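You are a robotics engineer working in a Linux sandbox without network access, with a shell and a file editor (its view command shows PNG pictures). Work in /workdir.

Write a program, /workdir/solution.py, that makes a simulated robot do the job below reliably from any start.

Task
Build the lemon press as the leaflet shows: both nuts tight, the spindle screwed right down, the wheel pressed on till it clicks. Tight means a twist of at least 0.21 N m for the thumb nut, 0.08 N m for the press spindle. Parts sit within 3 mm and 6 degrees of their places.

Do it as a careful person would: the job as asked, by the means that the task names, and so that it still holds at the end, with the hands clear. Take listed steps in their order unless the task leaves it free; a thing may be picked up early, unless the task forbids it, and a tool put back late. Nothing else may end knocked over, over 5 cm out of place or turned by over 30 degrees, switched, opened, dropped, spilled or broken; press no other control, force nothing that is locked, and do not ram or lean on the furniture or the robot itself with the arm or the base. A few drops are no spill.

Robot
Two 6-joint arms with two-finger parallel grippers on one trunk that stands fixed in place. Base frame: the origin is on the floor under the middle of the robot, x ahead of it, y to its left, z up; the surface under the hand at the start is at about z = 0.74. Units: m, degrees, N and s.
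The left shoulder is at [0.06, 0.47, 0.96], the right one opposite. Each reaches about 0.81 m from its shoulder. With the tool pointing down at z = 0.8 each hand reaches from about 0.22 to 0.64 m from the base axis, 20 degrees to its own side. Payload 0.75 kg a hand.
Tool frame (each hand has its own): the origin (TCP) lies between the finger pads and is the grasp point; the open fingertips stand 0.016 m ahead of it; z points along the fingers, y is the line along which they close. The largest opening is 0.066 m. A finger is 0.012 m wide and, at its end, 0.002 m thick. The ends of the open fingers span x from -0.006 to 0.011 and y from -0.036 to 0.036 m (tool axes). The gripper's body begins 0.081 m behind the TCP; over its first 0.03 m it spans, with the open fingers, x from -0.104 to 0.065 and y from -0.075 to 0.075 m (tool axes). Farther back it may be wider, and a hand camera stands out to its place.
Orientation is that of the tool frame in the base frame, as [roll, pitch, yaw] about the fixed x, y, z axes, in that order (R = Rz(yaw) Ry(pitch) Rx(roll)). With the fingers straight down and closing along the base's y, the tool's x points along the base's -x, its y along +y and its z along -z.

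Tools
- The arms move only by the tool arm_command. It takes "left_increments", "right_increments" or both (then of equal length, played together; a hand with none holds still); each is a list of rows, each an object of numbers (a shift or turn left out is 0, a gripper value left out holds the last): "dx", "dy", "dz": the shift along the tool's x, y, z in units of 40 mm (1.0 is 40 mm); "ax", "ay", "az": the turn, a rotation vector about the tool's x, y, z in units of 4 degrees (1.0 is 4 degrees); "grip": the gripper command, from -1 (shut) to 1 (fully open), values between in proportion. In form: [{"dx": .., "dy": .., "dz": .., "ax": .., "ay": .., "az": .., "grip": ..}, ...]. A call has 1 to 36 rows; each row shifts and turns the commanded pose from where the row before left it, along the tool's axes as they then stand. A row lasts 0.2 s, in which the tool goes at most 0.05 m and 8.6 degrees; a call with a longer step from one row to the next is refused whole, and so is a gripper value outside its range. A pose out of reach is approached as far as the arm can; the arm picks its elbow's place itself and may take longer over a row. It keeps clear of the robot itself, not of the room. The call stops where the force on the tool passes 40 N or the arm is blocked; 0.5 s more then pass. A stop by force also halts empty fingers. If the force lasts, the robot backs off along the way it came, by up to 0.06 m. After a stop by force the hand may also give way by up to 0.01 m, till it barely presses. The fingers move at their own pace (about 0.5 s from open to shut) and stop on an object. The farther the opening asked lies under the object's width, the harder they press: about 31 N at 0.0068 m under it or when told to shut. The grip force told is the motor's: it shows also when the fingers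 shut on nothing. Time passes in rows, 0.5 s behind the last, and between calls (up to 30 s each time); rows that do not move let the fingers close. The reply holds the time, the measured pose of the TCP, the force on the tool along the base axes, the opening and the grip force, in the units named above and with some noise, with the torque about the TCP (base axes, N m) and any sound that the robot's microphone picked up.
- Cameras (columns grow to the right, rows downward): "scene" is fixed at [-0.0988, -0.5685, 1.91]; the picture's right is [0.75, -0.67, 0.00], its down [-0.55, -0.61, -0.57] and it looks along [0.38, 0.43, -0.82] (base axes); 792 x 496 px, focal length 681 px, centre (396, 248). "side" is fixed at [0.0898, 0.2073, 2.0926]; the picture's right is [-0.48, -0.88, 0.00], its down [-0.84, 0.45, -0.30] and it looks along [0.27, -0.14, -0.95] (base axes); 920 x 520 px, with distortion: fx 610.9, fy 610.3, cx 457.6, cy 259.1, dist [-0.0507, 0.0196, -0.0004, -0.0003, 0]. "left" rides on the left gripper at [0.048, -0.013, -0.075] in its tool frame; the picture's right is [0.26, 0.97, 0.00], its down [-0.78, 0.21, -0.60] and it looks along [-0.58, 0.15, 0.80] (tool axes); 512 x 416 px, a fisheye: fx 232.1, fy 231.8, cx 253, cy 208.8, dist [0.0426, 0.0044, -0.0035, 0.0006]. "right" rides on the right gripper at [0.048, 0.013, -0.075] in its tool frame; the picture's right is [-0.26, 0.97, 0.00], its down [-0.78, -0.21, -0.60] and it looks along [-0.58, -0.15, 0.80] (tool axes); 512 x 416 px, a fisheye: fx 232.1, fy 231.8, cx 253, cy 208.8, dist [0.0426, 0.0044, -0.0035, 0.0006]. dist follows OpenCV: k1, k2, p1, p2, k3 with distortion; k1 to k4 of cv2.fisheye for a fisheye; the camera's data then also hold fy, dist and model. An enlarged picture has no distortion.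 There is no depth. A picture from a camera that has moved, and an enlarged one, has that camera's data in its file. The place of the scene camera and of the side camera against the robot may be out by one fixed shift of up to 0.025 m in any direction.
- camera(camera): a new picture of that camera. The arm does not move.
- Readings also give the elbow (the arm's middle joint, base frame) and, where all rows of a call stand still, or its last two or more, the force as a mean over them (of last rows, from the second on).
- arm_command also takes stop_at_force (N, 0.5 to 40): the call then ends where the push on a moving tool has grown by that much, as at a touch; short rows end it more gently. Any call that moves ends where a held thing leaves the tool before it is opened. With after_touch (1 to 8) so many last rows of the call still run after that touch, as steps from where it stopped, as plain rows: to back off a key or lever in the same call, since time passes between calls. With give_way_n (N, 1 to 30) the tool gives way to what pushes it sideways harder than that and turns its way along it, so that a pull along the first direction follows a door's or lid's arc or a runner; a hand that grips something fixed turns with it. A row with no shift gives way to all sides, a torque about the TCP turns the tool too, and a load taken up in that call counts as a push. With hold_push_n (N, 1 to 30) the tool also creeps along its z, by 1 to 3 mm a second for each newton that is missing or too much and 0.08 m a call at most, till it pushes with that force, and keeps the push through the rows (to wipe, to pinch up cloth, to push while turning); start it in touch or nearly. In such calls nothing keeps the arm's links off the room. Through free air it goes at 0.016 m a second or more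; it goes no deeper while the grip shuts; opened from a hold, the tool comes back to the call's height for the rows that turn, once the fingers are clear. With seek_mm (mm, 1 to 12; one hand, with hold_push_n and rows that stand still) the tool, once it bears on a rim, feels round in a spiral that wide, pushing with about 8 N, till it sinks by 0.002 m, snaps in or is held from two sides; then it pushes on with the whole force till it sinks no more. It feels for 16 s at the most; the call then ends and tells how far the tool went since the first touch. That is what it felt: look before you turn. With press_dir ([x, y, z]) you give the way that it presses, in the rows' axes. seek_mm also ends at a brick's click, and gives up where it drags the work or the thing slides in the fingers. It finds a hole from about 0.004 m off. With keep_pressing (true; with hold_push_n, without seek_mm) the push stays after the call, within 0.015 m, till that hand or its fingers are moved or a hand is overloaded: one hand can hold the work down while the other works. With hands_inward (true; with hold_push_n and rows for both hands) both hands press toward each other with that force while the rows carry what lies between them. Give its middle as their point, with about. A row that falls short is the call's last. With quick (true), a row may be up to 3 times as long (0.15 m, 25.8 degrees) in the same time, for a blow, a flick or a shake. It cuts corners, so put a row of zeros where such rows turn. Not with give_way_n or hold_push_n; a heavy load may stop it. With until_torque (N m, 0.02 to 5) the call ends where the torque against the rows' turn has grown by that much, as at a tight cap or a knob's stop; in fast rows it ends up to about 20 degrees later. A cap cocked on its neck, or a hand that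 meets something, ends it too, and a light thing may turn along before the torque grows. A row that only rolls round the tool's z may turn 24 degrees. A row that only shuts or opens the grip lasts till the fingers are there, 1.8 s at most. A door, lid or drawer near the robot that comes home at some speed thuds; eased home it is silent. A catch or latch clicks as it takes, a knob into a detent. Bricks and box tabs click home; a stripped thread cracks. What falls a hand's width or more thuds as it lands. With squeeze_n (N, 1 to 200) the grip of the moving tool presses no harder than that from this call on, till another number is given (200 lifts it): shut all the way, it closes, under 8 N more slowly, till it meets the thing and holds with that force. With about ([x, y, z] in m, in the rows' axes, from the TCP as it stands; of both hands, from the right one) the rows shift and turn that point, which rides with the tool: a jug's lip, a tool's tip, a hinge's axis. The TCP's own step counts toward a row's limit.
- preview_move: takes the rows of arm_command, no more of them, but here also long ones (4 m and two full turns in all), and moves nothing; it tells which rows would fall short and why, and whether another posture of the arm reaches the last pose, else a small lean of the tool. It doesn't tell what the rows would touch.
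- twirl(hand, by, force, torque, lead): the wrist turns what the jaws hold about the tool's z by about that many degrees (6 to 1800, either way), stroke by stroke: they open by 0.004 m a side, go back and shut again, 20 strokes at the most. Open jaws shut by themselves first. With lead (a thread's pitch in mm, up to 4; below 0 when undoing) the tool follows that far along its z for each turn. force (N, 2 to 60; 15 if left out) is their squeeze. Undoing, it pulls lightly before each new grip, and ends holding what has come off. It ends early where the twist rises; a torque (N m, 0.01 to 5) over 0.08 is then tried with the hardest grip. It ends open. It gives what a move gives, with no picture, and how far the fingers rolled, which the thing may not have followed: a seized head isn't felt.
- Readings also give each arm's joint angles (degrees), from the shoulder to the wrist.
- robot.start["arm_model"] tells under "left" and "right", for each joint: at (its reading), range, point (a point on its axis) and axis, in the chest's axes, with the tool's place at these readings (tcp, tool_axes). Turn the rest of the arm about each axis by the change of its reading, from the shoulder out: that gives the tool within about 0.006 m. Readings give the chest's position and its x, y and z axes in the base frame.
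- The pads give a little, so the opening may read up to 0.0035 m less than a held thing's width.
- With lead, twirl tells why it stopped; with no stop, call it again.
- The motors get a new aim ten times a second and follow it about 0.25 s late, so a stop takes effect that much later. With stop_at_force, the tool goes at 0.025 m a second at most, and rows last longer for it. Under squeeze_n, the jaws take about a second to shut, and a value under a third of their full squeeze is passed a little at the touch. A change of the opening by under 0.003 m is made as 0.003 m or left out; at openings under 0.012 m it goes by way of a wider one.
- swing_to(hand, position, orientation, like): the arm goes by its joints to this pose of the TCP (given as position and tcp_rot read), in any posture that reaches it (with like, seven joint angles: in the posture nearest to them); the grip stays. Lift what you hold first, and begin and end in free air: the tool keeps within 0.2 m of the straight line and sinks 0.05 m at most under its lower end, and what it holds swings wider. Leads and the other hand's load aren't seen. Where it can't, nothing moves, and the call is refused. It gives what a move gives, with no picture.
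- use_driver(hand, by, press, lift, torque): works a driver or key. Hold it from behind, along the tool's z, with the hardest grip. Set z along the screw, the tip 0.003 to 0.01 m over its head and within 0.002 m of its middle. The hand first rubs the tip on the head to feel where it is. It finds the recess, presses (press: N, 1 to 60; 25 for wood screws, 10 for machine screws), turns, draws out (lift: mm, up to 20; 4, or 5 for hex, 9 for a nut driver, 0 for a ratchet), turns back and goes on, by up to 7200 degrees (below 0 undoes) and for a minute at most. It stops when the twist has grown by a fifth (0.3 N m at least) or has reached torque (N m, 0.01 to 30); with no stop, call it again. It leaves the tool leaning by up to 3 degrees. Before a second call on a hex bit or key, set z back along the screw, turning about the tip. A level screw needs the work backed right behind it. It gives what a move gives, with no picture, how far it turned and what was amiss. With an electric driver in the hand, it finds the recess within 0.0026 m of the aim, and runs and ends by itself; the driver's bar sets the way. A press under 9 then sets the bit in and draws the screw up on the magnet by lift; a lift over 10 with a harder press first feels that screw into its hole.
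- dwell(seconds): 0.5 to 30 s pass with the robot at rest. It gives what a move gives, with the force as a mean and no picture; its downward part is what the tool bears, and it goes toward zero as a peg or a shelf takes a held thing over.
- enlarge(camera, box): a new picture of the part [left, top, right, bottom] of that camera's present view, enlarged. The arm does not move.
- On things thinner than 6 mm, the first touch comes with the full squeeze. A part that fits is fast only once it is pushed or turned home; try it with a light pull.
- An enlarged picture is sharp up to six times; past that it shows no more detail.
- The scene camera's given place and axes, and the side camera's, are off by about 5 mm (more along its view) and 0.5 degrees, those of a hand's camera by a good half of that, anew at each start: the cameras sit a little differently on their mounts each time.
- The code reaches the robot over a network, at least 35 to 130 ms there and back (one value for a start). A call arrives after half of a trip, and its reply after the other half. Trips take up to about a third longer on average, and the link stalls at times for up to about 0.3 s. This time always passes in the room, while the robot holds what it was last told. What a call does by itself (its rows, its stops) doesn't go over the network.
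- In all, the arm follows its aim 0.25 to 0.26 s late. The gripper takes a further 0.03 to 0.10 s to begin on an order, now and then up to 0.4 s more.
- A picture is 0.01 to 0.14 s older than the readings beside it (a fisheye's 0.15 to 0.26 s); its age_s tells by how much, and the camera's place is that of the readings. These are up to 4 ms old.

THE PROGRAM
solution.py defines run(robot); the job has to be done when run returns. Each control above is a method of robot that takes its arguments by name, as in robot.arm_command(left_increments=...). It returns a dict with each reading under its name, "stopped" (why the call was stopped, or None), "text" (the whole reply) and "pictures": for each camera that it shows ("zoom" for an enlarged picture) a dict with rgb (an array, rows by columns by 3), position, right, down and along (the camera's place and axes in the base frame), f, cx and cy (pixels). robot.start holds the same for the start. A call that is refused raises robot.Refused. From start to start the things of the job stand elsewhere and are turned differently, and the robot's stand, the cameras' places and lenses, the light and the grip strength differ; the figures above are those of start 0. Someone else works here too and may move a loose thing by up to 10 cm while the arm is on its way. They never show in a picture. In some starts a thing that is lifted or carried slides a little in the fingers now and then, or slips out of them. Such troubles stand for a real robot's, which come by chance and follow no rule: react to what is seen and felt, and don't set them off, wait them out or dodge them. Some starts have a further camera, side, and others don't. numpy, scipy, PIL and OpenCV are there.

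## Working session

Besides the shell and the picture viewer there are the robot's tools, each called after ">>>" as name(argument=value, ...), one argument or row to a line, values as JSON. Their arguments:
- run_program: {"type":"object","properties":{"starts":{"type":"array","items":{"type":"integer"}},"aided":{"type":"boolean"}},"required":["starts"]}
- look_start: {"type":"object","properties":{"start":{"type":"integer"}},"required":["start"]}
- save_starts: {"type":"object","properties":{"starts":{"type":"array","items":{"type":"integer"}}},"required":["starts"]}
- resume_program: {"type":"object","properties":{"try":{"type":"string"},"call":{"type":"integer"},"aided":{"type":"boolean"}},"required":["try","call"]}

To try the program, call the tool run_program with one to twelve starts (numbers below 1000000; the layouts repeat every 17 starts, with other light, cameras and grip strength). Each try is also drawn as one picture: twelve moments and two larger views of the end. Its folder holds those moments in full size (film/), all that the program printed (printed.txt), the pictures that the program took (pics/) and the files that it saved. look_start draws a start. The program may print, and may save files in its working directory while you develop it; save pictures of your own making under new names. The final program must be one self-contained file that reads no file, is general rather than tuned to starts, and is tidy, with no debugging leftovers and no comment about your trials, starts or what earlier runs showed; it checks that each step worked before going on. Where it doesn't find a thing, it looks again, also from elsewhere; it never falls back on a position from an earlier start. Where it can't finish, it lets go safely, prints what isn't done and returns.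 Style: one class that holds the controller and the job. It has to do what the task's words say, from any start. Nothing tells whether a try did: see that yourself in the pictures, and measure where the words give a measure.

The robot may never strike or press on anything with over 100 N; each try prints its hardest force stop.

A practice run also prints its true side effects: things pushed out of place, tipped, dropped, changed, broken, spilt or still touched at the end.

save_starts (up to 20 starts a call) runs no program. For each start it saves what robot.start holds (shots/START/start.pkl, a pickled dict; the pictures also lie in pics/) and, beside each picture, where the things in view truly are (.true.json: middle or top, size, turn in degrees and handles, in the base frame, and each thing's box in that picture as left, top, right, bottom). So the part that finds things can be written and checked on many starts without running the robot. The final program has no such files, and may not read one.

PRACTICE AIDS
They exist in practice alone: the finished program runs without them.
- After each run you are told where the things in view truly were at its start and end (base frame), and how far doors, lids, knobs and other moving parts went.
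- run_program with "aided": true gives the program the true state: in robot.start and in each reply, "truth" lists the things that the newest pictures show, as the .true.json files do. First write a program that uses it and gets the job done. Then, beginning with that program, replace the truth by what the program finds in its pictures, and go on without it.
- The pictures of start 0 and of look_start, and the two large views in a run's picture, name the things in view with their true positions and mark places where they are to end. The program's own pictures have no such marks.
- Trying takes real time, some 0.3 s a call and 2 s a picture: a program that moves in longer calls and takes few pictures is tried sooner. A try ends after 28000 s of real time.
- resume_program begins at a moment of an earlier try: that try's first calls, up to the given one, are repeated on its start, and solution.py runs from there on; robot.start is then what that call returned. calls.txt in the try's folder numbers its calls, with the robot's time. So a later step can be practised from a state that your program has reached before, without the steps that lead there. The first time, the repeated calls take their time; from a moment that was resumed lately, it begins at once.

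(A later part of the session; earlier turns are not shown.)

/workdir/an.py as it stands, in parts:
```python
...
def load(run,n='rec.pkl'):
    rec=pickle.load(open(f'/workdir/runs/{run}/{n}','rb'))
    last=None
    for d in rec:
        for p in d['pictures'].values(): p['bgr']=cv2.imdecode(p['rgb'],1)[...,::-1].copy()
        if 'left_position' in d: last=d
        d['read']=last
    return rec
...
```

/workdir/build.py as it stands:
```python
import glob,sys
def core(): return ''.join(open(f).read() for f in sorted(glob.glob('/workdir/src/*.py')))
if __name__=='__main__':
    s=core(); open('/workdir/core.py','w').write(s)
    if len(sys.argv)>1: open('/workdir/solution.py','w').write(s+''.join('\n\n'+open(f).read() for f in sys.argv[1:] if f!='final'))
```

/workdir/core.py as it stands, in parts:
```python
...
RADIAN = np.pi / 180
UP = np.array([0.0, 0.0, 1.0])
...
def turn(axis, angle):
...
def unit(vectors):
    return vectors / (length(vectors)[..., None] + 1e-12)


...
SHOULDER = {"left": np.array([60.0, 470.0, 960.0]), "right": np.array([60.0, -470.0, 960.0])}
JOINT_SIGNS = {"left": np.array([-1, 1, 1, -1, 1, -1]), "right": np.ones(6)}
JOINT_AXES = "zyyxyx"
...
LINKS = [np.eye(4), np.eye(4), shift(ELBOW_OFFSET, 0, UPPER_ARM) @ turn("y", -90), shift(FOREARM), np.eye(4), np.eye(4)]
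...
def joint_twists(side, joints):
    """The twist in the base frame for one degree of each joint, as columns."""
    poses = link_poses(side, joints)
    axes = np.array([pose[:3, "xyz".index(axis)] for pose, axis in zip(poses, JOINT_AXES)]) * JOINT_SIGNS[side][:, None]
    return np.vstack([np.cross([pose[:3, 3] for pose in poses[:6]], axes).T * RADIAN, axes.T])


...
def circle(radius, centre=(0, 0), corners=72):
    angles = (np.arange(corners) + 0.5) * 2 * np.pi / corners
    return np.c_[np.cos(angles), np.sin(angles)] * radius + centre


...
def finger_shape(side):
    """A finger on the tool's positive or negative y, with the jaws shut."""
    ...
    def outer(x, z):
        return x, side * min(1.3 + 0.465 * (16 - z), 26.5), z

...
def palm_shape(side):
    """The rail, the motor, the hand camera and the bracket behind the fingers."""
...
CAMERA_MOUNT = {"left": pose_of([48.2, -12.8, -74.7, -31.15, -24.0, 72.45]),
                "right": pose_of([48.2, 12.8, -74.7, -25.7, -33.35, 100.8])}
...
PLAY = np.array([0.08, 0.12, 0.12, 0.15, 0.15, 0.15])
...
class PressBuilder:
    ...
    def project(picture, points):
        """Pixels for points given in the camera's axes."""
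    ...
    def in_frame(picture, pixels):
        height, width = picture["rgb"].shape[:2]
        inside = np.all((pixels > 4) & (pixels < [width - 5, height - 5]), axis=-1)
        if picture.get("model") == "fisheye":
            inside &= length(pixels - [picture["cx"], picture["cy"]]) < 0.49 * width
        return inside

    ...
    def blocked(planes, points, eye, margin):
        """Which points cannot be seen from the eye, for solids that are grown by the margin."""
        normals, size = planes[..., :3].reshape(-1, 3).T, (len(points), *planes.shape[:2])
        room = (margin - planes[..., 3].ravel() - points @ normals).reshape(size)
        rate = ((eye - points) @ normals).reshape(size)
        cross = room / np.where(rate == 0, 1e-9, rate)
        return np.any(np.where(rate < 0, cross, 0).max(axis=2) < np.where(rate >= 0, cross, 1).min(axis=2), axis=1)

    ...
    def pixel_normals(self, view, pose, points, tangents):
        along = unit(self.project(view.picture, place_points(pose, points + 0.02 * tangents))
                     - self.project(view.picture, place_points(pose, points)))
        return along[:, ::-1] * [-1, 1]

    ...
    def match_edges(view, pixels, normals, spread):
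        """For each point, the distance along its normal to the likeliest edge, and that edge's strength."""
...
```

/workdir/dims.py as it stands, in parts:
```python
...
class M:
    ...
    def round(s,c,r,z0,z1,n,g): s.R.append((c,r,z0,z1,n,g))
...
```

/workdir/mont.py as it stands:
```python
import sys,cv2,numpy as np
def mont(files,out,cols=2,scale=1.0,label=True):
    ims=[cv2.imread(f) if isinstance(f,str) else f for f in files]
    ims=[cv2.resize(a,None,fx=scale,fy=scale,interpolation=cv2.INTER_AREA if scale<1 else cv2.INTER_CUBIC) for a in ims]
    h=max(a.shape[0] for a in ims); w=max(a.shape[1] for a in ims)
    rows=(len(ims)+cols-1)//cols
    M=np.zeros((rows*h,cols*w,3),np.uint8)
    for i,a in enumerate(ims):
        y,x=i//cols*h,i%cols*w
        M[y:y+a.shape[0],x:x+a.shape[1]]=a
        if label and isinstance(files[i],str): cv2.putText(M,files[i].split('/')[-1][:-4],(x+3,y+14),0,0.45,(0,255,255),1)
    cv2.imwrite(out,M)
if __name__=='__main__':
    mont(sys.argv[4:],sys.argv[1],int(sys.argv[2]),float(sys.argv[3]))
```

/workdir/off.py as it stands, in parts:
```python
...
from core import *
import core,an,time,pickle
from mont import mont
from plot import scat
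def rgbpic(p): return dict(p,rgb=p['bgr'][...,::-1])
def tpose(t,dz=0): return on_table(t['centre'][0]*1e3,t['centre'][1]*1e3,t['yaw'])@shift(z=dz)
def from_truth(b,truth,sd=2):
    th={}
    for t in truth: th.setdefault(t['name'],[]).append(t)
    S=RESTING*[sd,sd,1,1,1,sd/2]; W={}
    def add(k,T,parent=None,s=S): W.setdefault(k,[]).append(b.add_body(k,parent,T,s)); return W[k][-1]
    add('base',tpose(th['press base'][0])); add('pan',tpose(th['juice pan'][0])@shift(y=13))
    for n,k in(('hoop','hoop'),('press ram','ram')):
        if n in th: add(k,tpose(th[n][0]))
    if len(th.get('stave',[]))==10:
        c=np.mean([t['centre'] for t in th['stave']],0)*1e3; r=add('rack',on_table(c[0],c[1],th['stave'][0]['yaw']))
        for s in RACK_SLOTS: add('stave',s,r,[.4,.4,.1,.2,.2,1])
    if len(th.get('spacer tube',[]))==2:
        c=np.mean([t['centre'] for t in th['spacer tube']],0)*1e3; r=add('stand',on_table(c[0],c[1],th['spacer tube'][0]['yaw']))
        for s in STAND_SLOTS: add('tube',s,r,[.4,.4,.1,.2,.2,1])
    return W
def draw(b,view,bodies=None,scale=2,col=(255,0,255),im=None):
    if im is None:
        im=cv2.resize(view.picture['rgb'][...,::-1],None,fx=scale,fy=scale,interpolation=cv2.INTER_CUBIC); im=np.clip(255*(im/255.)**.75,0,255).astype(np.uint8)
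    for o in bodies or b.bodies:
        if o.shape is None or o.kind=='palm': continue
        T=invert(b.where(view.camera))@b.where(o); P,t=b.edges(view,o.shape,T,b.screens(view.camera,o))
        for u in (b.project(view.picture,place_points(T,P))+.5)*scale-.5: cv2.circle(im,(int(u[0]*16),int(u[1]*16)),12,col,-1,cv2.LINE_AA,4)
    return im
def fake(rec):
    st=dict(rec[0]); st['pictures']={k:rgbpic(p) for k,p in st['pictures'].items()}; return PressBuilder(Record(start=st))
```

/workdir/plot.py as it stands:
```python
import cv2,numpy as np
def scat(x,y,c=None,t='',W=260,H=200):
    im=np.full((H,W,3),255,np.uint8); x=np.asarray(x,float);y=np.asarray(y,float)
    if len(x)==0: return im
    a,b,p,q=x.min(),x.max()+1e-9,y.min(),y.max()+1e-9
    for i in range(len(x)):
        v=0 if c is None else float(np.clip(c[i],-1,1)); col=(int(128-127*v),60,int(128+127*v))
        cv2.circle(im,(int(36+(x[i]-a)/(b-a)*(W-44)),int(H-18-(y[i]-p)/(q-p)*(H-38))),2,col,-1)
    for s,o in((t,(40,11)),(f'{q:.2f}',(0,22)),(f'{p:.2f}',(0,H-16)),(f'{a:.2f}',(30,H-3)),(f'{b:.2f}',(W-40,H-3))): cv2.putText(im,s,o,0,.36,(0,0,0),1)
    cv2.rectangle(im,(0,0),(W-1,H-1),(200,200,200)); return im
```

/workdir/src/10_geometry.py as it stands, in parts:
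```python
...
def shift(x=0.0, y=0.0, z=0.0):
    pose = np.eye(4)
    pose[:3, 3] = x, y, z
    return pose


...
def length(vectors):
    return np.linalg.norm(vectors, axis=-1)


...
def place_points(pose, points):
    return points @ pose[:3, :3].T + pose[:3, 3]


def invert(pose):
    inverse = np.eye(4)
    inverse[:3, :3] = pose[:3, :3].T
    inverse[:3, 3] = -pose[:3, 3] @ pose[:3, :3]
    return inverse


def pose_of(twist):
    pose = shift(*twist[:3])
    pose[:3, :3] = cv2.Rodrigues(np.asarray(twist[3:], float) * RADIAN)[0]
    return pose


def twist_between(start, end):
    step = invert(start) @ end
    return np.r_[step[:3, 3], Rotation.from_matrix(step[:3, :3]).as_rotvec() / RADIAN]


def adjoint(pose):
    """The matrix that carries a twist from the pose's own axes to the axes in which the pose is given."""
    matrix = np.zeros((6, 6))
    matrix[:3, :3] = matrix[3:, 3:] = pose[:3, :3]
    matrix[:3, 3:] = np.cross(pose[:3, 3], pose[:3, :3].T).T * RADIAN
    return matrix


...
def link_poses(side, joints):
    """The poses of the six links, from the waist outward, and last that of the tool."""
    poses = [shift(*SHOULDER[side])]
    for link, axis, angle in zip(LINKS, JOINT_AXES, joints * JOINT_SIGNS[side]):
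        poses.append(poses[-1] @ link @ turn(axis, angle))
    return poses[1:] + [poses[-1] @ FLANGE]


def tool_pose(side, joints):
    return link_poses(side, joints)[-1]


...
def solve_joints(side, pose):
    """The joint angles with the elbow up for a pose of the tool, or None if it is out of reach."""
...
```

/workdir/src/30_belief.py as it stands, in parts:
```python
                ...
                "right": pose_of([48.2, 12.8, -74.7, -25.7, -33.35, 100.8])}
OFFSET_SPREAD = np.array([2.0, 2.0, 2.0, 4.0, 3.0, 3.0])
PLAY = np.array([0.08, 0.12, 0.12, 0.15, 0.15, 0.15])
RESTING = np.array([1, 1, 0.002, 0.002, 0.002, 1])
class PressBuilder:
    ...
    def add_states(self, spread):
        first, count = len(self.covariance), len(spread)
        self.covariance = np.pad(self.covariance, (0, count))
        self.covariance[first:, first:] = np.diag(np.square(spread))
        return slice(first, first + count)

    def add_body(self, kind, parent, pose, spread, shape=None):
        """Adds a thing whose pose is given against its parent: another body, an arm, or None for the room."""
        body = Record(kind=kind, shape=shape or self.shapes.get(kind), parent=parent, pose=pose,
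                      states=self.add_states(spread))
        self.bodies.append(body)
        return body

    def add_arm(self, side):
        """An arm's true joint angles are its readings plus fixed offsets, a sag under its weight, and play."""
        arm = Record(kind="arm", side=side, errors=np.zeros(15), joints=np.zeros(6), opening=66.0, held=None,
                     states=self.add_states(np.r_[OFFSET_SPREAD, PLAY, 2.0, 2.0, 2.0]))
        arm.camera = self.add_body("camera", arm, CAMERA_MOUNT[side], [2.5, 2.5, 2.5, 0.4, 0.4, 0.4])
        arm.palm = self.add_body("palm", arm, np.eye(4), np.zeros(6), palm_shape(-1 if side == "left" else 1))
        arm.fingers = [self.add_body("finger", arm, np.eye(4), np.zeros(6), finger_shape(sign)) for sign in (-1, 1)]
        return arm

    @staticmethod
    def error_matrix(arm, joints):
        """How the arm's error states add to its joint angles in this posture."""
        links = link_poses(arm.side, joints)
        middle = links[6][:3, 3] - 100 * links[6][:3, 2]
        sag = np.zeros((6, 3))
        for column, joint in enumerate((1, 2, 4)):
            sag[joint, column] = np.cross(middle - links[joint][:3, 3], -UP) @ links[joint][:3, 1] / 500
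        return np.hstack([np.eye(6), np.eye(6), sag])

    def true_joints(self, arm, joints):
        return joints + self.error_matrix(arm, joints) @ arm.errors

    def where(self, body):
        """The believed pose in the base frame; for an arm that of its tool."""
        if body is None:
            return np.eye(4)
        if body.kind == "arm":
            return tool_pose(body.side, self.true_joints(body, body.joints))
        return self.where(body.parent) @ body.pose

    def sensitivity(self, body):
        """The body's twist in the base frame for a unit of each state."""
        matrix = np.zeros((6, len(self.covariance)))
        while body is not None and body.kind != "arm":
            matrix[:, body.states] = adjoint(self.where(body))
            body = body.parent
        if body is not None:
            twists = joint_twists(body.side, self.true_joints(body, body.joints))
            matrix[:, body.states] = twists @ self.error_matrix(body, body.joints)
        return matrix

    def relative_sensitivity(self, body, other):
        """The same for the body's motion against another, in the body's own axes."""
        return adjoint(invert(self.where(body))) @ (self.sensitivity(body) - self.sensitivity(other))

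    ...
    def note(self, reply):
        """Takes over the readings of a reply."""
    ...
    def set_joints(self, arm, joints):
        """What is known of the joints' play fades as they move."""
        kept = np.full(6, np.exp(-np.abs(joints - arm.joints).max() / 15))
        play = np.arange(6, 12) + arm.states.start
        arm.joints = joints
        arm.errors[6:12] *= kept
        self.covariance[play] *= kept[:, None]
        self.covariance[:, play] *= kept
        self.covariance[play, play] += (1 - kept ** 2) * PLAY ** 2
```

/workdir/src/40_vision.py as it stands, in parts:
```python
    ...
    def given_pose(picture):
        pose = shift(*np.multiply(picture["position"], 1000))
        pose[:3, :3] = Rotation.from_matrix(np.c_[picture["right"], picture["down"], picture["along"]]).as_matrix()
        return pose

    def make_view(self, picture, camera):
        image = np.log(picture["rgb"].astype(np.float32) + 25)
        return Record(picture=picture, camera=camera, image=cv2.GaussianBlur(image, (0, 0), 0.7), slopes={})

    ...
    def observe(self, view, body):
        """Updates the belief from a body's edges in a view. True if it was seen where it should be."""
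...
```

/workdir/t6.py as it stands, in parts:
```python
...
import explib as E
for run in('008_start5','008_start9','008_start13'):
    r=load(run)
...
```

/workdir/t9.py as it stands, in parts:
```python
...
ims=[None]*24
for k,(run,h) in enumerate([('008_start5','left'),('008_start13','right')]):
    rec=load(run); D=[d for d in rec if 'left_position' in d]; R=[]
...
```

View /workdir/v/a.png

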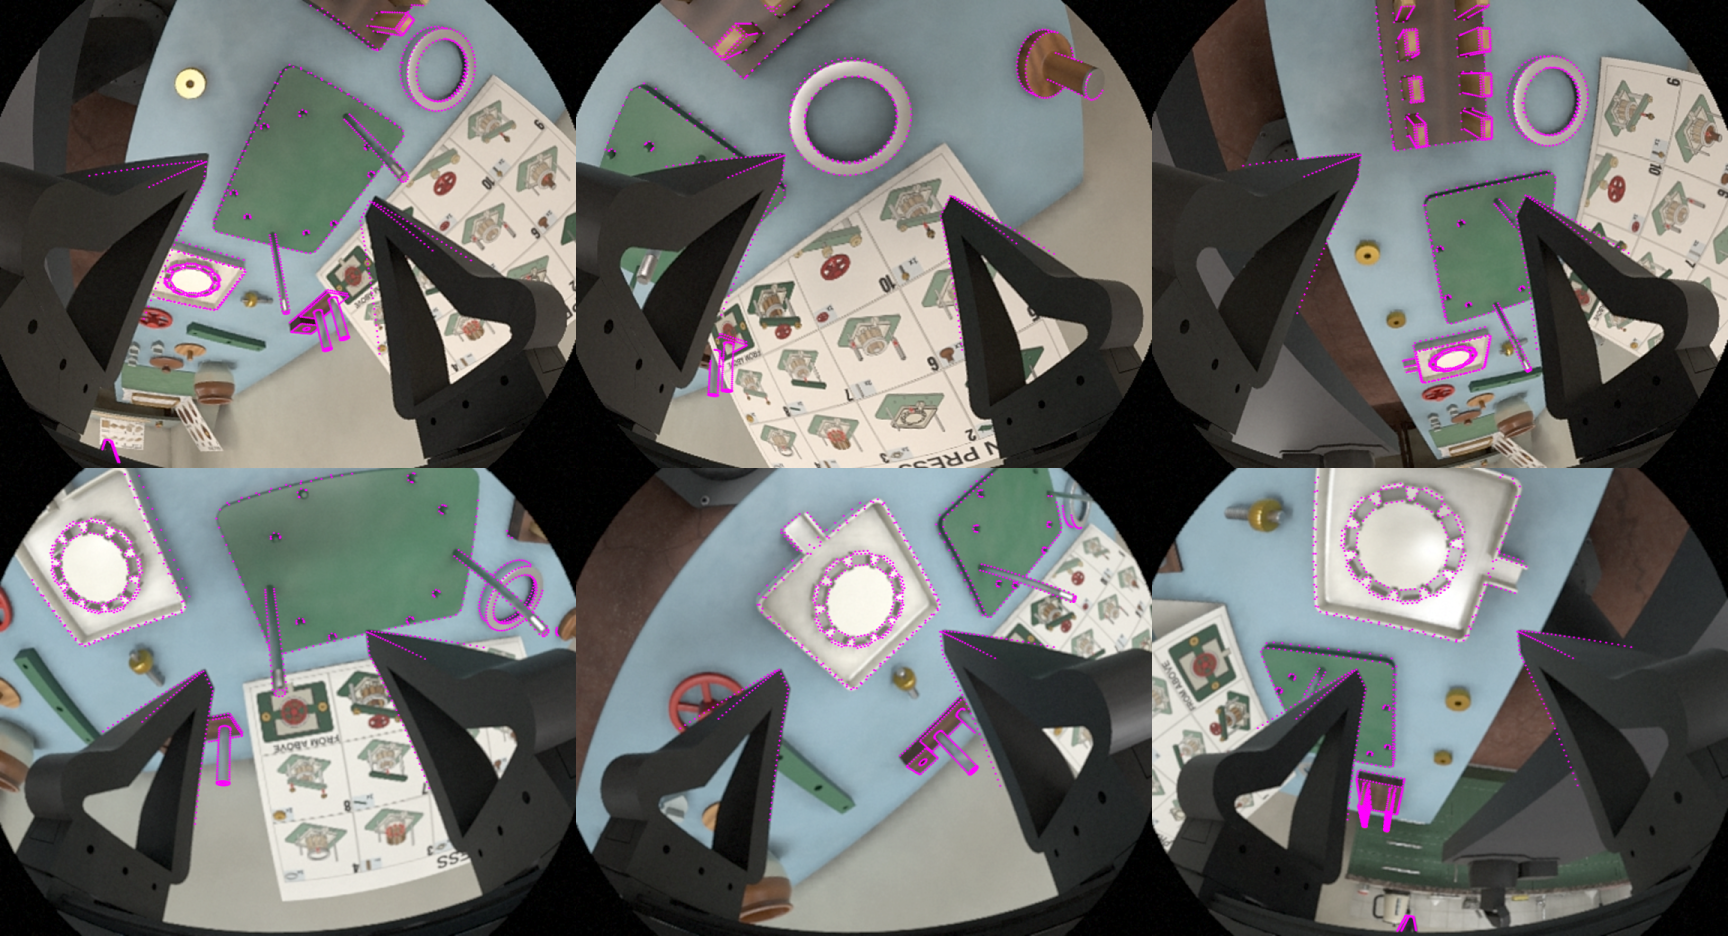

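```bash
cd /workdir && cat > t12.py <<'E'
from off import *
import sys
out={}
for run in sys.argv[1:]:
    rec=an.load(run); b=fake(rec); W=from_truth(b,rec[0]['truth'],.5)
    order=W['base']+W.get('rack',[])+W['pan']+W.get('stand',[])+W.get('hoop',[])+W.get('ram',[]); R=[]
    for rep in range(2):
        core.PLAY[:]=.25 if rep==0 else .5; prev=None;prev2=None
        for d in rec[1:]:
            if 'left_position' in d:
                if d['tag'] in('pre','small'): prev={h:a.joints.copy() for h,a in b.arms.items()}
                b.note(d); last=d
            if not d['tag'].endswith('_cal'): continue
            h=d['tag'][:-4]; arm=b.arms[h]; q=arm.joints.copy(); b.set_joints(arm,q+500); b.set_joints(arm,q)
            v=b.make_view(rgbpic(d['pictures'][h]),arm.camera); n=0
            for o in order:
                if length(b.where(o)[:3,3]-b.where(arm.camera)[:3,3])<480 or o.kind=='base': n+=b.observe(v,o)
            if rep and n>=2:
                J=adjoint(invert(b.where(arm.camera)))@b.sensitivity(arm.camera)
                R.append(dict(h=h,q=q,C=b.where(arm.camera),S=J@b.covariance@J.T,dq=q-prev[h],G=b.given_pose(v.picture),e=solve_joints(h,last['cmd'][h]@np.diag([1,1,1,1])*np.array([[1,1,1,1e3]]*3+[[1,1,1,1]]))-q,n=n))
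    pickle.dump(R,open(f'v/{run}.pkl','wb')); print(run,len(R))
E
(python3 t12.py 008_start5 008_start9 & sleep 2; python3 t12.py 008_start13; wait)
cat > t13.py <<'E'
from off import *
from scipy.optimize import least_squares
def lev(h,q):
    L=link_poses(h,q); m=np.array([.8,.36+.4,.11,.42+.25+.2]); pos=[place_points(L[1],np.array([20,0,200.])),place_points(L[2],np.array([170.,0,0])),place_points(L[4],np.array([47.,0,0])),place_points(L[6],np.array([-20.,0,-115.]))]; own=[1,2,4,5]
    t=np.zeros(6)
    for j,ax in enumerate(JOINT_AXES):
        a=L[j][:3,'xyz'.index(ax)]*JOINT_SIGNS[h][j]
        t[j]=sum(np.cross(p-L[j][:3,3],-UP*mm*9.81e-3)@a for p,mm,o in zip(pos,m,own) if o>=j)
    return t
terms={'sag':lambda r:r['t']/[1,5,3,.3,.5,.1],'scale':lambda r:r['q']/100,'dir':lambda r:np.sign(r['dq']),'sgn':lambda r:np.tanh(r['t']/[1,.3,.3,.03,.05,.01]),'err':lambda r:r['e'],'sin':lambda r:np.sin(r['q']*RADIAN),'cos':lambda r:np.cos(r['q']*RADIAN)}
for run in('008_start5','008_start9','008_start13'):
  R0=pickle.load(open(f'v/{run}.pkl','rb'))
  for h in('left','right'):
    R=[r for r in R0 if r['h']==h]
    for r in R: r['t']=lev(h,r['q']); r['W']=np.linalg.inv(np.linalg.cholesky(r['S']+np.diag([.2,.2,.2,.04,.04,.04])**2))
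    for use in((),('sag',),('scale',),('dir',),('sgn',),('base',),('sin','cos'),('sag','dir')):
        def res(x,raw=False):
            o=[]
            for r in R:
                q=r['q']+x[:6]; B=np.eye(4)
                for i,u in enumerate(use):
                    if u=='base': B=shift(*SHOULDER[h])@pose_of(x[12:18]*[5,5,5,1,1,1])@shift(*-SHOULDER[h])
                    else: q=q+x[12+6*i:18+6*i]*terms[u](r)
                e=twist_between(B@tool_pose(h,q)@CAMERA_MOUNT[h]@pose_of(x[6:12]),r['C']); o.append(e if raw else r['W']@e)
            return np.array(o) if raw else np.r_[np.ravel(o),x/4]
        s=least_squares(res,np.zeros(12+6*len(use)),loss='soft_l1',max_nfev=12); e=res(s.x,True)
        print(run[9:],h[0],'+'.join(use).ljust(8),f'{s.cost:.0f}',(1.48*np.median(np.abs(e),0)).round(2),s.x[12:].round(2) if use else s.x.round(2))
E
python3 t13.py
```

```text
008_start13 80
008_start5 80
008_start9 80
5 l          179 [0.86 0.76 0.98 0.11 0.07 0.11] [ 1.37  0.33 -0.23 -3.37 -0.48  0.53 -1.37  2.01  1.2  -0.2  -0.29  0.52]
5 l sag      165 [0.76 0.6  0.86 0.09 0.07 0.09] [-0.    0.06 -0.65 -0.03 -0.02  0.01]
5 l scale    170 [0.77 0.78 0.76 0.11 0.09 0.07] [-0.2   0.56  0.42 -0.04  0.1  -0.01]
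5 l dir      184 [0.65 0.84 1.11 0.1  0.09 0.07] [-0.01 -0.    0.01 -0.01 -0.01 -0.02]
5 l sgn      179 [0.82 0.72 0.91 0.08 0.08 0.12] [-0.    0.16 -0.1   0.   -0.06 -0.  ]
5 l base     81 [0.46 0.79 0.28 0.12 0.06 0.08] [-0.41 -0.61  0.24  0.27  0.14 -0.49]
5 l sin+cos  161 [0.77 0.77 0.68 0.09 0.09 0.08] [ 0.21  0.45  0.05  0.12  0.25 -0.04  0.46  0.03 -0.37 -1.56 -0.02 -0.01]
5 l sag+dir  197 [0.6  0.77 1.09 0.11 0.13 0.09] [ 0.   -0.05 -0.42 -0.07 -0.1   0.   -0.02  0.   -0.01 -0.01 -0.04 -0.01]
5 r          343 [1.52 0.92 1.01 0.17 0.17 0.16] [ 1.87 -0.72  1.16 -3.02 -3.02 -1.55 -0.64 -1.65 -1.48 -0.47  0.34 -0.88]
5 r sag      323 [1.21 0.74 1.09 0.11 0.13 0.16] [-0.    0.3   0.09  0.35 -0.4  -0.3 ]
5 r scale    286 [1.12 0.88 0.99 0.14 0.1  0.15] [ 0.16  0.18 -0.5  -0.52 -0.21 -0.02]
5 r dir      329 [1.11 1.   1.02 0.21 0.14 0.14] [ 0.    0.02 -0.06 -0.05  0.   -0.03]
5 r sgn      537 [1.58 3.04 1.49 0.47 0.25 0.19] [-0.   -0.33  0.44  0.12 -1.06  0.02]
5 r base     158 [0.6  0.44 0.76 0.16 0.09 0.07] [-1.43 -0.1  -0.64 -0.06 -0.2   0.68]
5 r sin+cos  262 [0.98 0.47 0.88 0.1  0.08 0.15] [ 0.59 -0.38  0.31 -0.61 -0.16  0.02  0.57 -0.7   0.42 -0.81  0.07  0.09]
5 r sag+dir  347 [1.27 1.12 1.03 0.14 0.11 0.11] [-0.    0.13  0.83  0.15 -0.06 -0.39  0.01  0.02 -0.02 -0.01  0.03  0.  ]
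9 l          148 [0.64 0.73 0.48 0.13 0.11 0.11] [ 0.15  0.31 -0.2  -0.77  0.28 -0.56  1.63  0.76 -7.22 -0.19  0.45 -0.7 ]
9 l sag      132 [0.71 0.96 0.5  0.14 0.1  0.09] [ 0.    0.02 -0.51 -0.16 -0.09 -0.03]
9 l scale    117 [0.55 1.07 0.42 0.13 0.1  0.08] [-0.25  0.5   0.52  0.35  0.27 -0.01]
9 l dir      140 [0.69 0.82 0.57 0.13 0.11 0.09] [-0.01 -0.02  0.   -0.   -0.01  0.02]
9 l sgn      147 [0.65 0.73 0.48 0.12 0.11 0.11] [-0.    0.16 -0.09 -0.01 -0.04 -0.01]
9 l base     101 [0.56 0.72 0.32 0.09 0.09 0.06] [ 0.19 -0.31  0.41  0.25 -0.07 -0.03]
9 l sin+cos  122 [0.59 0.67 0.38 0.13 0.1  0.09] [-0.16  0.44 -0.32  0.07  0.19 -0.01 -0.02  0.04 -0.38 -0.38 -0.05 -0.07]
9 l sag+dir  123 [0.73 0.93 0.48 0.15 0.1  0.09] [-0.    0.03 -0.54 -0.19 -0.12 -0.05 -0.01 -0.02 -0.01 -0.01 -0.02  0.03]
9 r          311 [1.76 1.37 0.71 0.17 0.19 0.11] [ 0.02 -0.52  0.55  1.21 -1.33  2.75  1.2  -0.66 -0.49 -0.28 -0.84  1.5 ]
9 r sag      348 [2.76 1.45 0.98 0.17 0.29 0.13] [-0.    0.11  0.26  0.28 -0.22  0.03]
9 r scale    346 [3.14 1.58 1.1  0.21 0.34 0.09] [ 0.11  0.31 -0.1   0.   -0.24  0.14]
9 r dir      283 [2.02 1.17 0.64 0.17 0.19 0.08] [-0.01  0.04  0.   -0.05  0.    0.  ]
9 r sgn      273 [1.5  1.03 0.52 0.15 0.16 0.09] [-0.   -0.3   0.35  0.04 -0.27 -0.04]
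9 r base     96 [0.69 0.45 0.39 0.13 0.09 0.05] [-0.87 -0.25 -0.55 -0.05 -0.1  -0.2 ]
9 r sin+cos  155 [0.33 0.51 0.55 0.1  0.13 0.11] [ 0.05 -0.12  0.35 -0.15 -0.57  0.02 -0.11 -0.44  0.28  0.66 -0.24  0.07]
9 r sag+dir  225 [1.61 0.81 0.8  0.13 0.16 0.06] [-0.    0.17  0.42  0.2  -0.15 -0.07 -0.01  0.    0.   -0.02 -0.03  0.  ]
13 l          344 [1.25 1.12 0.78 0.22 0.21 0.15] [-2.78  0.17 -1.41  5.57  3.75 -1.4   2.   -4.21  4.4  -0.18  0.17 -0.17]
13 l sag      339 [1.73 1.41 1.03 0.24 0.27 0.1 ] [-0.   -0.42  0.24 -0.12 -0.17 -0.24]
13 l scale    686 [6.04 2.81 1.55 0.56 0.88 0.35] [-0.58 -0.33  0.13  0.1   0.88 -0.12]
13 l dir      485 [2.09 1.02 1.55 0.17 0.27 0.26] [-0.   -0.03 -0.01  0.03  0.06 -0.04]
13 l sgn      473 [1.47 1.23 1.68 0.1  0.26 0.17] [ 0.    0.28 -0.5   0.04  0.05  0.03]
13 l base     118 [0.51 0.71 0.56 0.09 0.11 0.09] [ 0.97  0.18 -0.6  -0.48  0.04  1.09]
13 l sin+cos  346 [1.92 0.62 0.75 0.15 0.27 0.16] [-1.19 -0.62 -0.43  0.16  1.27 -0.06 -0.79  0.43  0.25  2.8   0.38 -0.1 ]
13 l sag+dir  619 [4.96 2.57 1.74 0.34 0.69 0.26] [-0.   -0.09 -0.09 -0.33 -0.   -0.41 -0.03 -0.08 -0.05  0.05 -0.   -0.03]
13 r          329 [1.41 1.59 0.7  0.29 0.27 0.15] [ 1.4   0.93 -0.57 -4.28 -0.28  0.41  0.78 -0.54 -4.42 -0.19 -0.06 -0.39]
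13 r sag      316 [1.42 1.43 0.78 0.25 0.27 0.16] [-0.   -0.07  0.86  0.03 -0.    0.03]
13 r scale    310 [1.28 1.42 0.44 0.27 0.26 0.16] [-0.03 -0.7  -0.64  0.31 -0.26 -0.08]
13 r dir      323 [1.25 1.41 0.59 0.31 0.26 0.14] [ 0.   -0.02  0.    0.01 -0.   -0.03]
13 r sgn      428 [1.06 2.04 1.33 0.43 0.24 0.16] [ 0.    0.21 -0.14  0.02 -0.01  0.02]
13 r base     99 [0.71 0.55 0.51 0.11 0.14 0.09] [ 0.42 -0.03 -0.27 -0.27 -0.93  0.81]
13 r sin+cos  411 [1.47 2.44 1.03 0.42 0.2  0.16] [ 0.52  0.16 -0.19  0.09 -0.28 -0.07  0.49  0.12  0.2  -2.06  0.15 -0.09]
13 r sag+dir  327 [0.96 1.64 0.74 0.33 0.22 0.17] [-0.    0.2   0.33  0.09  0.12  0.12  0.01 -0.04  0.03 -0.   -0.02 -0.03]
```

```bash
cd /workdir && python3 - <<'E'
s=open('t13.py').read()
s=s[:s.index("for run in('008_start5'")]+'''
import core
L0=[l.copy() for l in core.LINKS]
for use in((),('base',),('len',),('base','len'),('base','sag'),('base','scale'),('base','sgn'),('base','dir'),('base','sin','cos'),('base','axes')):
  print('==',use)
  for run in('008_start5','008_start9','008_start13'):
   R0=pickle.load(open(f'v/{run}.pkl','rb'))
   for h in('left','right'):
    R=[r for r in R0 if r['h']==h]
    for r in R: r['t']=lev(h,r['q']); r['W']=np.linalg.inv(np.linalg.cholesky(r['S']+np.diag([.15,.15,.15,.03,.03,.03])**2))
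    def res(x):
        o=[]; core.LINKS[:]=L0
        for r in R:
            q=r['q']+x[:6]; B=np.eye(4)
            for i,u in enumerate(use):
                y=x[12+6*i:18+6*i]
                if u=='base': B=shift(*SHOULDER[h])@pose_of(y*[1,1,1,1,1,0])@shift(*-SHOULDER[h])
                elif u=='len': core.LINKS[1]=shift(y[0],y[1],0)@L0[1]; core.LINKS[2]=shift(0,0,y[2])@L0[2]; core.LINKS[3]=shift(y[3],y[4],y[5])@L0[3]
                elif u=='axes': core.LINKS[1]=turn('x',y[0])@L0[1]; core.LINKS[2]=L0[2]@turn('x',y[1])@turn('z',y[2]); core.LINKS[3]=L0[3]@turn('z',y[3]); core.LINKS[4]=turn('z',y[4]); core.LINKS[5]=turn('z',y[5])
                else: q=q+y*terms[u](r)
            o.append(r['W']@twist_between(B@tool_pose(h,q)@CAMERA_MOUNT[h]@pose_of(x[6:12]),r['C']))
        return np.r_[np.ravel(o),x/6]
    x=np.zeros(12+6*len(use))
    for it in range(4):
        e=res(x)
        if it<2: J=np.array([(res(x+d)-e)/1e-3 for d in np.eye(len(x))*1e-3]).T
        w=1/(1+(e/2)**2) if it else e*0+1; x=x-np.linalg.solve(J.T@(J*w[:,None]),J.T@(w*e))
    e=res(x); print(run[9:],h[0],f'{np.sum(4*np.log(1+(e/2)**2)):.0f}',x[-6:].round(2) if use!=('base',) else x.round(1))
'''
open('t13.py','w').write(s)
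E
python3 t13.py
```

```text
== ()
5 l 444 [-1.39  1.94  1.29 -0.2  -0.31  0.56]
5 r 832 [-0.59 -1.82 -1.34 -0.45  0.43 -0.92]
9 l 375 [ 1.6   0.72 -7.13 -0.19  0.45 -0.7 ]
9 r 555 [ 2.45 -0.77 -0.96 -0.31 -0.56  0.83]
13 l 817 [ 2.07 -3.51  3.35 -0.16  0.19 -0.22]
13 r 769 [ 0.87 -0.6  -4.31 -0.18 -0.05 -0.46]
== ('base',)
5 l 204 [ 1.  -0.1 -0.  -3.3 -0.6  0.3 -1.1  1.6  2.1 -0.2 -0.4  0.6 -2.  -3.1  1.2  0.3  0.1  0. ]
5 r 308 [ 1.3  0.1 -0.3 -3.  -2.5 -2.2 -1.4  0.1 -2.  -0.2  0.5 -0.8 -8.4  0.3 -3.1 -0.  -0.2  0. ]
9 l 246 [ 0.1 -0.   0.3 -0.6  0.  -0.7  1.7  0.1 -6.3 -0.2  0.4 -0.7  0.9 -1.5  1.8  0.2 -0.1  0. ]
9 r 221 [-0.4 -0.  -0.3  1.4 -1.1  3.1  2.4  0.9 -1.7 -0.1 -0.5  0.8 -5.  -1.1 -3.4 -0.  -0.2  0. ]
13 l 286 [-2.2  0.2 -0.7  5.2  3.3 -1.   1.8 -2.4  1.4 -0.2  0.3 -0.4  4.9  1.  -1.5 -0.5  0.   0. ]
13 r 189 [ 1.6  0.7 -0.1 -3.8 -0.3  0.3  0.4 -0.5 -3.5 -0.  -0.  -0.1  1.8 -0.1 -2.5 -0.3 -0.9  0. ]
== ('len',)
5 l 272 [-0.38 -1.68  1.93 -0.14 -1.68 -0.53]
5 r 454 [-0.74  2.33 -1.19 -1.98  2.33 -3.17]
9 l 293 [ 0.89 -0.69  1.49 -0.59 -0.69 -0.04]
9 r 281 [-1.41  1.11 -1.31 -1.08  1.11 -2.17]
13 l 590 [ 6.34  2.43 -1.97 -1.28  2.43 -0.44]
13 r 696 [ 4.16  1.32 -1.76 -2.93  1.32 -1.52]
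== ('base', 'len')
5 l 181 [-1.04 -0.32  0.81 -0.74 -0.32 -0.15]
5 r 275 [ 1.37  0.51 -1.71 -1.36  0.51 -2.65]
9 l 224 [-0.84 -0.05  1.47 -1.02 -0.05  1.24]
9 r 190 [-0.34  0.52 -1.01 -0.58  0.52 -1.71]
13 l 244 [ 1.88  0.56  0.61 -2.99  0.56  0.62]
13 r 154 [-1.25  0.61 -0.39 -0.46  0.61 -0.67]
== ('base', 'sag')
5 l 194 [ 0.    0.06 -0.18 -0.09 -0.06 -0.06]
5 r 266 [ 0.    0.19  0.03 -0.02 -0.1   0.03]
9 l 231 [ 0.    0.05 -0.16 -0.11 -0.12 -0.07]
9 r 193 [ 0.    0.17 -0.07  0.01 -0.01  0.03]
13 l 276 [ 0.    0.08 -0.07 -0.04 -0.06 -0.11]
13 r 179 [ 0.    0.05  0.04 -0.05 -0.1   0.06]
== ('base', 'scale')
5 l 177 [-0.36  0.08  0.18  0.27  0.14 -0.03]
5 r 258 [ 0.13  0.21 -0.24  0.14 -0.02  0.01]
9 l 229 [-0.21  0.26  0.29  0.33  0.27 -0.01]
9 r 180 [ 0.14  0.17 -0.27  0.08 -0.17  0.03]
13 l 268 [-0.28  0.08  0.06 -0.1   0.06 -0.  ]
13 r 174 [-0.19 -0.05 -0.01  0.14  0.1   0.01]
== ('base', 'sgn')
5 l 202 [ 0.   -0.04  0.   -0.01 -0.03 -0.02]
5 r 302 [ 0.    0.   -0.13 -0.03  0.03  0.02]
9 l 238 [ 0.    0.01  0.19 -0.04 -0.05 -0.03]
9 r 219 [ 0.   -0.01 -0.17 -0.01 -0.01  0.02]
13 l 284 [ 0.    0.08 -0.33  0.01  0.   -0.02]
13 r 183 [ 0.    0.34 -0.06 -0.03 -0.05  0.02]
== ('base', 'dir')
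5 l 193 [-0.   -0.01 -0.02  0.01 -0.02 -0.02]
5 r 291 [ 0.    0.   -0.02 -0.01  0.    0.  ]
9 l 231 [-0.   -0.02 -0.01 -0.01 -0.01  0.02]
9 r 215 [-0.    0.01 -0.01 -0.   -0.01  0.  ]
13 l 266 [-0.02 -0.03 -0.01 -0.   -0.   -0.  ]
13 r 187 [-0.    0.   -0.   -0.   -0.    0.01]
== ('base', 'sin', 'cos')
5 l 173 [ 0.07 -0.01 -0.11 -0.13  0.06 -0.02]
5 r 250 [ 0.01 -0.48  0.17  0.82  0.2   0.05]
9 l 223 [-0.18 -0.16 -0.17 -0.03  0.   -0.03]
9 r 176 [-0.48 -0.22  0.18  0.47  0.16  0.03]
13 l 251 [ 0.16 -0.67 -0.05 -1.84  0.2  -0.06]
13 r 173 [ 0.17 -0.21 -0.    0.2  -0.05  0.01]
== ('base', 'axes')
5 l 193 [ 0.03 -0.16  0.04  0.05 -0.1   0.11]
5 r 285 [-0.   -0.12  0.02  0.04  0.01  0.17]
9 l 229 [ 0.11 -0.25  0.01 -0.04 -0.06  0.11]
9 r 208 [-0.18  0.01 -0.06  0.01  0.02  0.08]
13 l 243 [-0.14 -0.15 -0.07 -0.17 -0.07  0.04]
13 r 177 [-0.08 -0.1  -0.07 -0.02 -0.01  0.04]
```

```bash
cd /workdir
python3 - <<'E'
s=open('src/30_belief.py').read()
a=s.index('    def add_arm'); b=s.index('    def relative_sens')
s=s[:a]+'''    def add_arm(self, side):
        """An arm's foot and camera sit a little off, and its joints differ from their readings by offsets and play."""
        arm = Record(kind="arm", side=side, errors=np.zeros(12), joints=np.zeros(6), opening=66.0, held=None,
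                     states=self.add_states(np.r_[OFFSET_SPREAD, PLAY]))
        arm.parent = self.add_body("foot", None, shift(*SHOULDER[side]), [4, 4, 3, 0.4, 0.4, 0])
        arm.camera = self.add_body("camera", arm, CAMERA_MOUNT[side], [2.5, 2.5, 2.5, 0.6, 0.6, 0.6])
        arm.palm = self.add_body("palm", arm, np.eye(4), np.zeros(6), palm_shape(-1 if side == "left" else 1))
        arm.fingers = [self.add_body("finger", arm, np.eye(4), np.zeros(6), finger_shape(sign)) for sign in (-1, 1)]
        return arm

    @staticmethod
    def misplacement(arm):
        """The motion that takes an arm from where it is meant to stand to where it stands."""
        return arm.parent.pose @ shift(*-SHOULDER[arm.side])

    def pose_for(self, arm, joints):
        """Where the tool truly is when the joints read so."""
        return self.misplacement(arm) @ tool_pose(arm.side, joints + arm.errors[:6] + arm.errors[6:])

    def joints_for(self, arm, pose):
        """What the joints read when the tool truly is there; None if it is out of reach."""
        joints = solve_joints(arm.side, invert(self.misplacement(arm)) @ pose)
        return None if joints is None else joints - arm.errors[:6] - arm.errors[6:]

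    def where(self, body):
        """The believed pose in the base frame; for an arm that of its tool."""
        if body is None:
            return np.eye(4)
        return self.pose_for(body, body.joints) if body.kind == "arm" else self.where(body.parent) @ body.pose

    def sensitivity(self, body):
        """The body's twist in the base frame for a unit of each state."""
        matrix = np.zeros((6, len(self.covariance)))
        while body is not None:
            if body.kind == "arm":
                twists = joint_twists(body.side, body.joints + body.errors[:6])
                matrix[:, body.states] = np.tile(adjoint(self.misplacement(body)) @ twists, 2)
            else:
                matrix[:, body.states] = adjoint(self.where(body))
            body = body.parent
        return matrix

'''+s[b:]
s=s.replace("arm.errors[6:12] *= kept","arm.errors[6:] *= kept").replace("OFFSET_SPREAD = np.array([2.0, 2.0, 2.0, 4.0, 3.0, 3.0])","OFFSET_SPREAD = np.array([1.8, 0.8, 0.8, 4.0, 2.5, 2.5])").replace("PLAY = np.array([0.08, 0.12, 0.12, 0.15, 0.15, 0.15])","PLAY = np.array([0.06, 0.08, 0.08, 0.1, 0.12, 0.12])")
open('src/30_belief.py','w').write(s)
E
cat > t14.py <<'E'
from off import *
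data=[]
for st in('5','9','13'):
    rec=an.load('008_start'+st); b=fake(rec); W=from_truth(b,rec[0]['truth']); order=W['base']+W.get('rack',[])+W['pan']+W.get('stand',[])+W.get('hoop',[])+W.get('ram',[]); P0=b.covariance.copy(); inn=[]
    for rep in range(2):
      b.covariance=P0.copy()
      for d in rec[1:]:
        if 'left_position' in d: b.note(d)
        if not d['tag'].endswith('_cal') or b.arms['left'] is None: continue
        h=d['tag'][:-4]; arm=b.arms[h]; v=b.make_view(rgbpic(d['pictures'][h]),arm.camera); C0=b.where(arm.camera)
        if rep==0 and len(inn)%40>10: inn.append(inn[-1]); continue
        for o in order:
            if length(b.where(o)[:3,3]-b.where(arm.camera)[:3,3])<480 or o.kind=='base': b.observe(v,o)
        inn.append(twist_between(C0,b.where(arm.camera)))
    print(st,np.array(inn[80:]).reshape(2,40,6)[:,8:].std(1).round(2))
    r4=an.load('004_start'+st)
    for h,a in b.arms.items():
        S=b.covariance[a.camera.states,a.camera.states]; print(h,a.errors[:6].round(1),(invert(CAMERA_MOUNT[h])@a.camera.pose)[:3,3].round(1),np.sqrt(np.diag(S)).round(2))
        data.append((a.camera.pose,S,[(rgbpic(list(d['pictures'].values())[0]),d['read'][h+'_grip_width']*1e3) for d in r4 if d['tag'] in(h+'_fing',h+'_fingz')]))
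pickle.dump(data,open('v/fing.pkl','wb'))
E
python3 t14.py
cat > t15.py <<'E'
from off import *
data=pickle.load(open('v/fing.pkl','rb')); b=fake(an.load('004_start5')); 
D=dict(xf=8.5,xb=-1.5,sf=.221,sb=.371,yi=0.,si=.092,yo=1.3,so=.465,zt=16.); K=list(D); d0=np.array([D[k] for k in K]); sd=np.array([1,1,.05,.05,.5,.03,.5,.05,.5])
def pts(d,s,w):
    xf,xb,sf,sb,yi,si,yo,so,zt=d; P=[];T=[]
    def ln(a,c,n): a=np.array(a);c=np.array(c);t=(np.arange(n)+.5)/n; P.append(a+np.outer(t,c-a)); T.append(np.tile(unit(c-a),(n,1)))
    fo=lambda u:(xf+sf*u,s*(w/2+yo+so*u),zt-u); fi=lambda u:(xf+sf*u,s*(w/2+yi+si*u),zt-u); bi=lambda u:(xb-sb*u,s*(w/2+yi+si*u),zt-u)
    ln(fo(1),fo(38),18); ln(fi(1),fi(38),18); ln(bi(1),bi(55),22); ln(fi(0),bi(0),6); ln(fo(0),fi(0),1)
    return np.vstack(P),np.vstack(T)
x=np.r_[d0,np.zeros(36)]; sh=[finger_shape(-1),finger_shape(1)]; ims=[]
for it,sp in enumerate((8,6,4,3,2,1.5,1.2)):
    A=np.zeros((45,45)); g=np.zeros(45); A[:9,:9]=np.diag(1/sd**2); g[:9]=-(x[:9]-d0)/sd**2; E=[]
    for k,(C,S,V) in enumerate(data):
        ix=np.r_[0:9,9+6*k:15+6*k]; I=np.linalg.inv(S*2); A[np.ix_(ix[9:],ix[9:])]+=I; g[ix[9:]]-=I@x[ix[9:]]
        for n,(p,w) in enumerate(V):
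            v=b.make_view(p,None); sc=p['f']/232; o=None
            if it==6 and k in(0,3) and n in(1,3,5): o=np.clip(255*(p['rgb'][...,::-1]/255.)**.6,0,255).astype(np.uint8).copy(); ims.append(o)
            for s in(-1,1):
                f=lambda y:b.project(p,place_points(invert(C@pose_of(y[9:])),pts(y[:9],s,w)[0])); y=x[ix]; P,T=pts(y[:9],s,w); u=f(y); Ci=invert(C@pose_of(y[9:]))
                N=b.pixel_normals(v,Ci,P,T); ok=b.in_frame(p,u); eye=C[:3,3]
                ok&=~b.blocked(sh[s<0].planes,P+[0,s*w/2,0],eye+[0,s*w/2,0],1)&~b.blocked(sh[s>0].planes[1:],P-[0,s*w/2,0],eye-[0,s*w/2,0],1)
                if s*eye[1]>w/2+5: ok[36:64]=False
                dist,st=b.match_edges(v,u,N,sp*sc); J=np.array([((f(y+e)-u)*N).sum(1)/1e-4 for e in np.eye(15)*1e-4]).T; W=ok*st/(1+(dist/sp/sc)**2)**2/sc**2*.3
                A[np.ix_(ix,ix)]+=J.T@(J*W[:,None]); g[ix]+=J.T@(W*dist); E+=list(np.abs(dist[ok&(st>.5)])/sc)
                if o is not None:
                    for q in u[ok]: cv2.circle(o,(int(q[0]*16),int(q[1]*16)),14,(255,0,255),-1,cv2.LINE_AA,4)
    x+=np.linalg.solve(A,g); print(dict(zip(K,x[:9].round(3).tolist())),np.median(E).round(2))
print(x[9:].reshape(6,6).round(2)); mont(ims,'v/a.png',3,.9)
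E
python3 t15.py
```

```text
5 [[0.2  0.22 0.23 0.05 0.04 0.06]
 [0.21 0.25 0.22 0.05 0.05 0.06]]
left [ 0.9 -0.3 -0.1 -3.3 -0.5 -0.3] [-1.6  2.4  1.2] [0.49 0.32 0.4  0.03 0.34 0.46]
right [ 1.2 -0.6 -0.1 -3.1 -2.4 -2.8] [-0.7  0.8 -3.1] [0.52 0.27 0.38 0.03 0.34 0.45]
9 [[0.2  0.24 0.24 0.05 0.05 0.06]
 [0.24 0.22 0.29 0.05 0.05 0.05]]
left [-0.  -0.3  0.3 -0.6  0.1 -0.2] [ 2.   0.9 -7.3] [0.54 0.33 0.41 0.03 0.34 0.45]
right [-0.4 -0.5 -0.2  1.4 -0.9  3.9] [ 1.7  1.2 -2.4] [0.51 0.27 0.38 0.03 0.34 0.45]
13 [[0.21 0.31 0.29 0.06 0.06 0.07]
 [0.25 0.22 0.3  0.04 0.04 0.04]]
left [-1.9 -0.2 -0.4  5.3  3.2 -0.8] [ 1.7 -2.3  1.1] [0.52 0.32 0.4  0.03 0.34 0.45]
right [ 1.3  0.2 -0.  -3.8 -0.2  0.3] [ 0.3 -0.4 -4.1] [0.54 0.27 0.38 0.03 0.34 0.46]
{'xf': 9.335, 'xb': -1.426, 'sf': 0.225, 'sb': 0.327, 'yi': 0.074, 'si': 0.089, 'yo': -0.648, 'so': 0.39, 'zt': 15.111} 1.76
{'xf': 9.427, 'xb': -1.613, 'sf': 0.221, 'sb': 0.331, 'yi': 0.115, 'si': 0.091, 'yo': -0.901, 'so': 0.407, 'zt': 15.313} 0.88
{'xf': 9.445, 'xb': -1.73, 'sf': 0.21, 'sb': 0.33, 'yi': 0.141, 'si': 0.09, 'yo': -1.129, 'so': 0.433, 'zt': 15.491} 0.75
{'xf': 9.499, 'xb': -1.703, 'sf': 0.193, 'sb': 0.33, 'yi': 0.119, 'si': 0.09, 'yo': -1.203, 'so': 0.465, 'zt': 15.485} 0.59
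{'xf': 9.405, 'xb': -1.66, 'sf': 0.186, 'sb': 0.332, 'yi': 0.092, 'si': 0.091, 'yo': -0.95, 'so': 0.478, 'zt': 15.454} 0.48
{'xf': 9.258, 'xb': -1.614, 'sf': 0.184, 'sb': 0.336, 'yi': 0.067, 'si': 0.093, 'yo': -0.566, 'so': 0.481, 'zt': 15.398} 0.43
{'xf': 9.098, 'xb': -1.562, 'sf': 0.185, 'sb': 0.342, 'yi': 0.038, 'si': 0.095, 'yo': -0.154, 'so': 0.48, 'zt': 15.326} 0.4
[[-0.47 -0.11  0.27  0.    0.22 -0.33]
 [ 0.16 -0.44  0.4   0.   -0.41  0.47]
 [-0.2  -0.21  0.69 -0.   -0.03  0.01]
 [-0.47 -0.42  0.29  0.    0.   -0.07]
 [-0.19  0.31 -0.12 -0.    0.05 -0.09]
 [ 0.09 -0.15  0.04 -0.   -0.26  0.32]]
```

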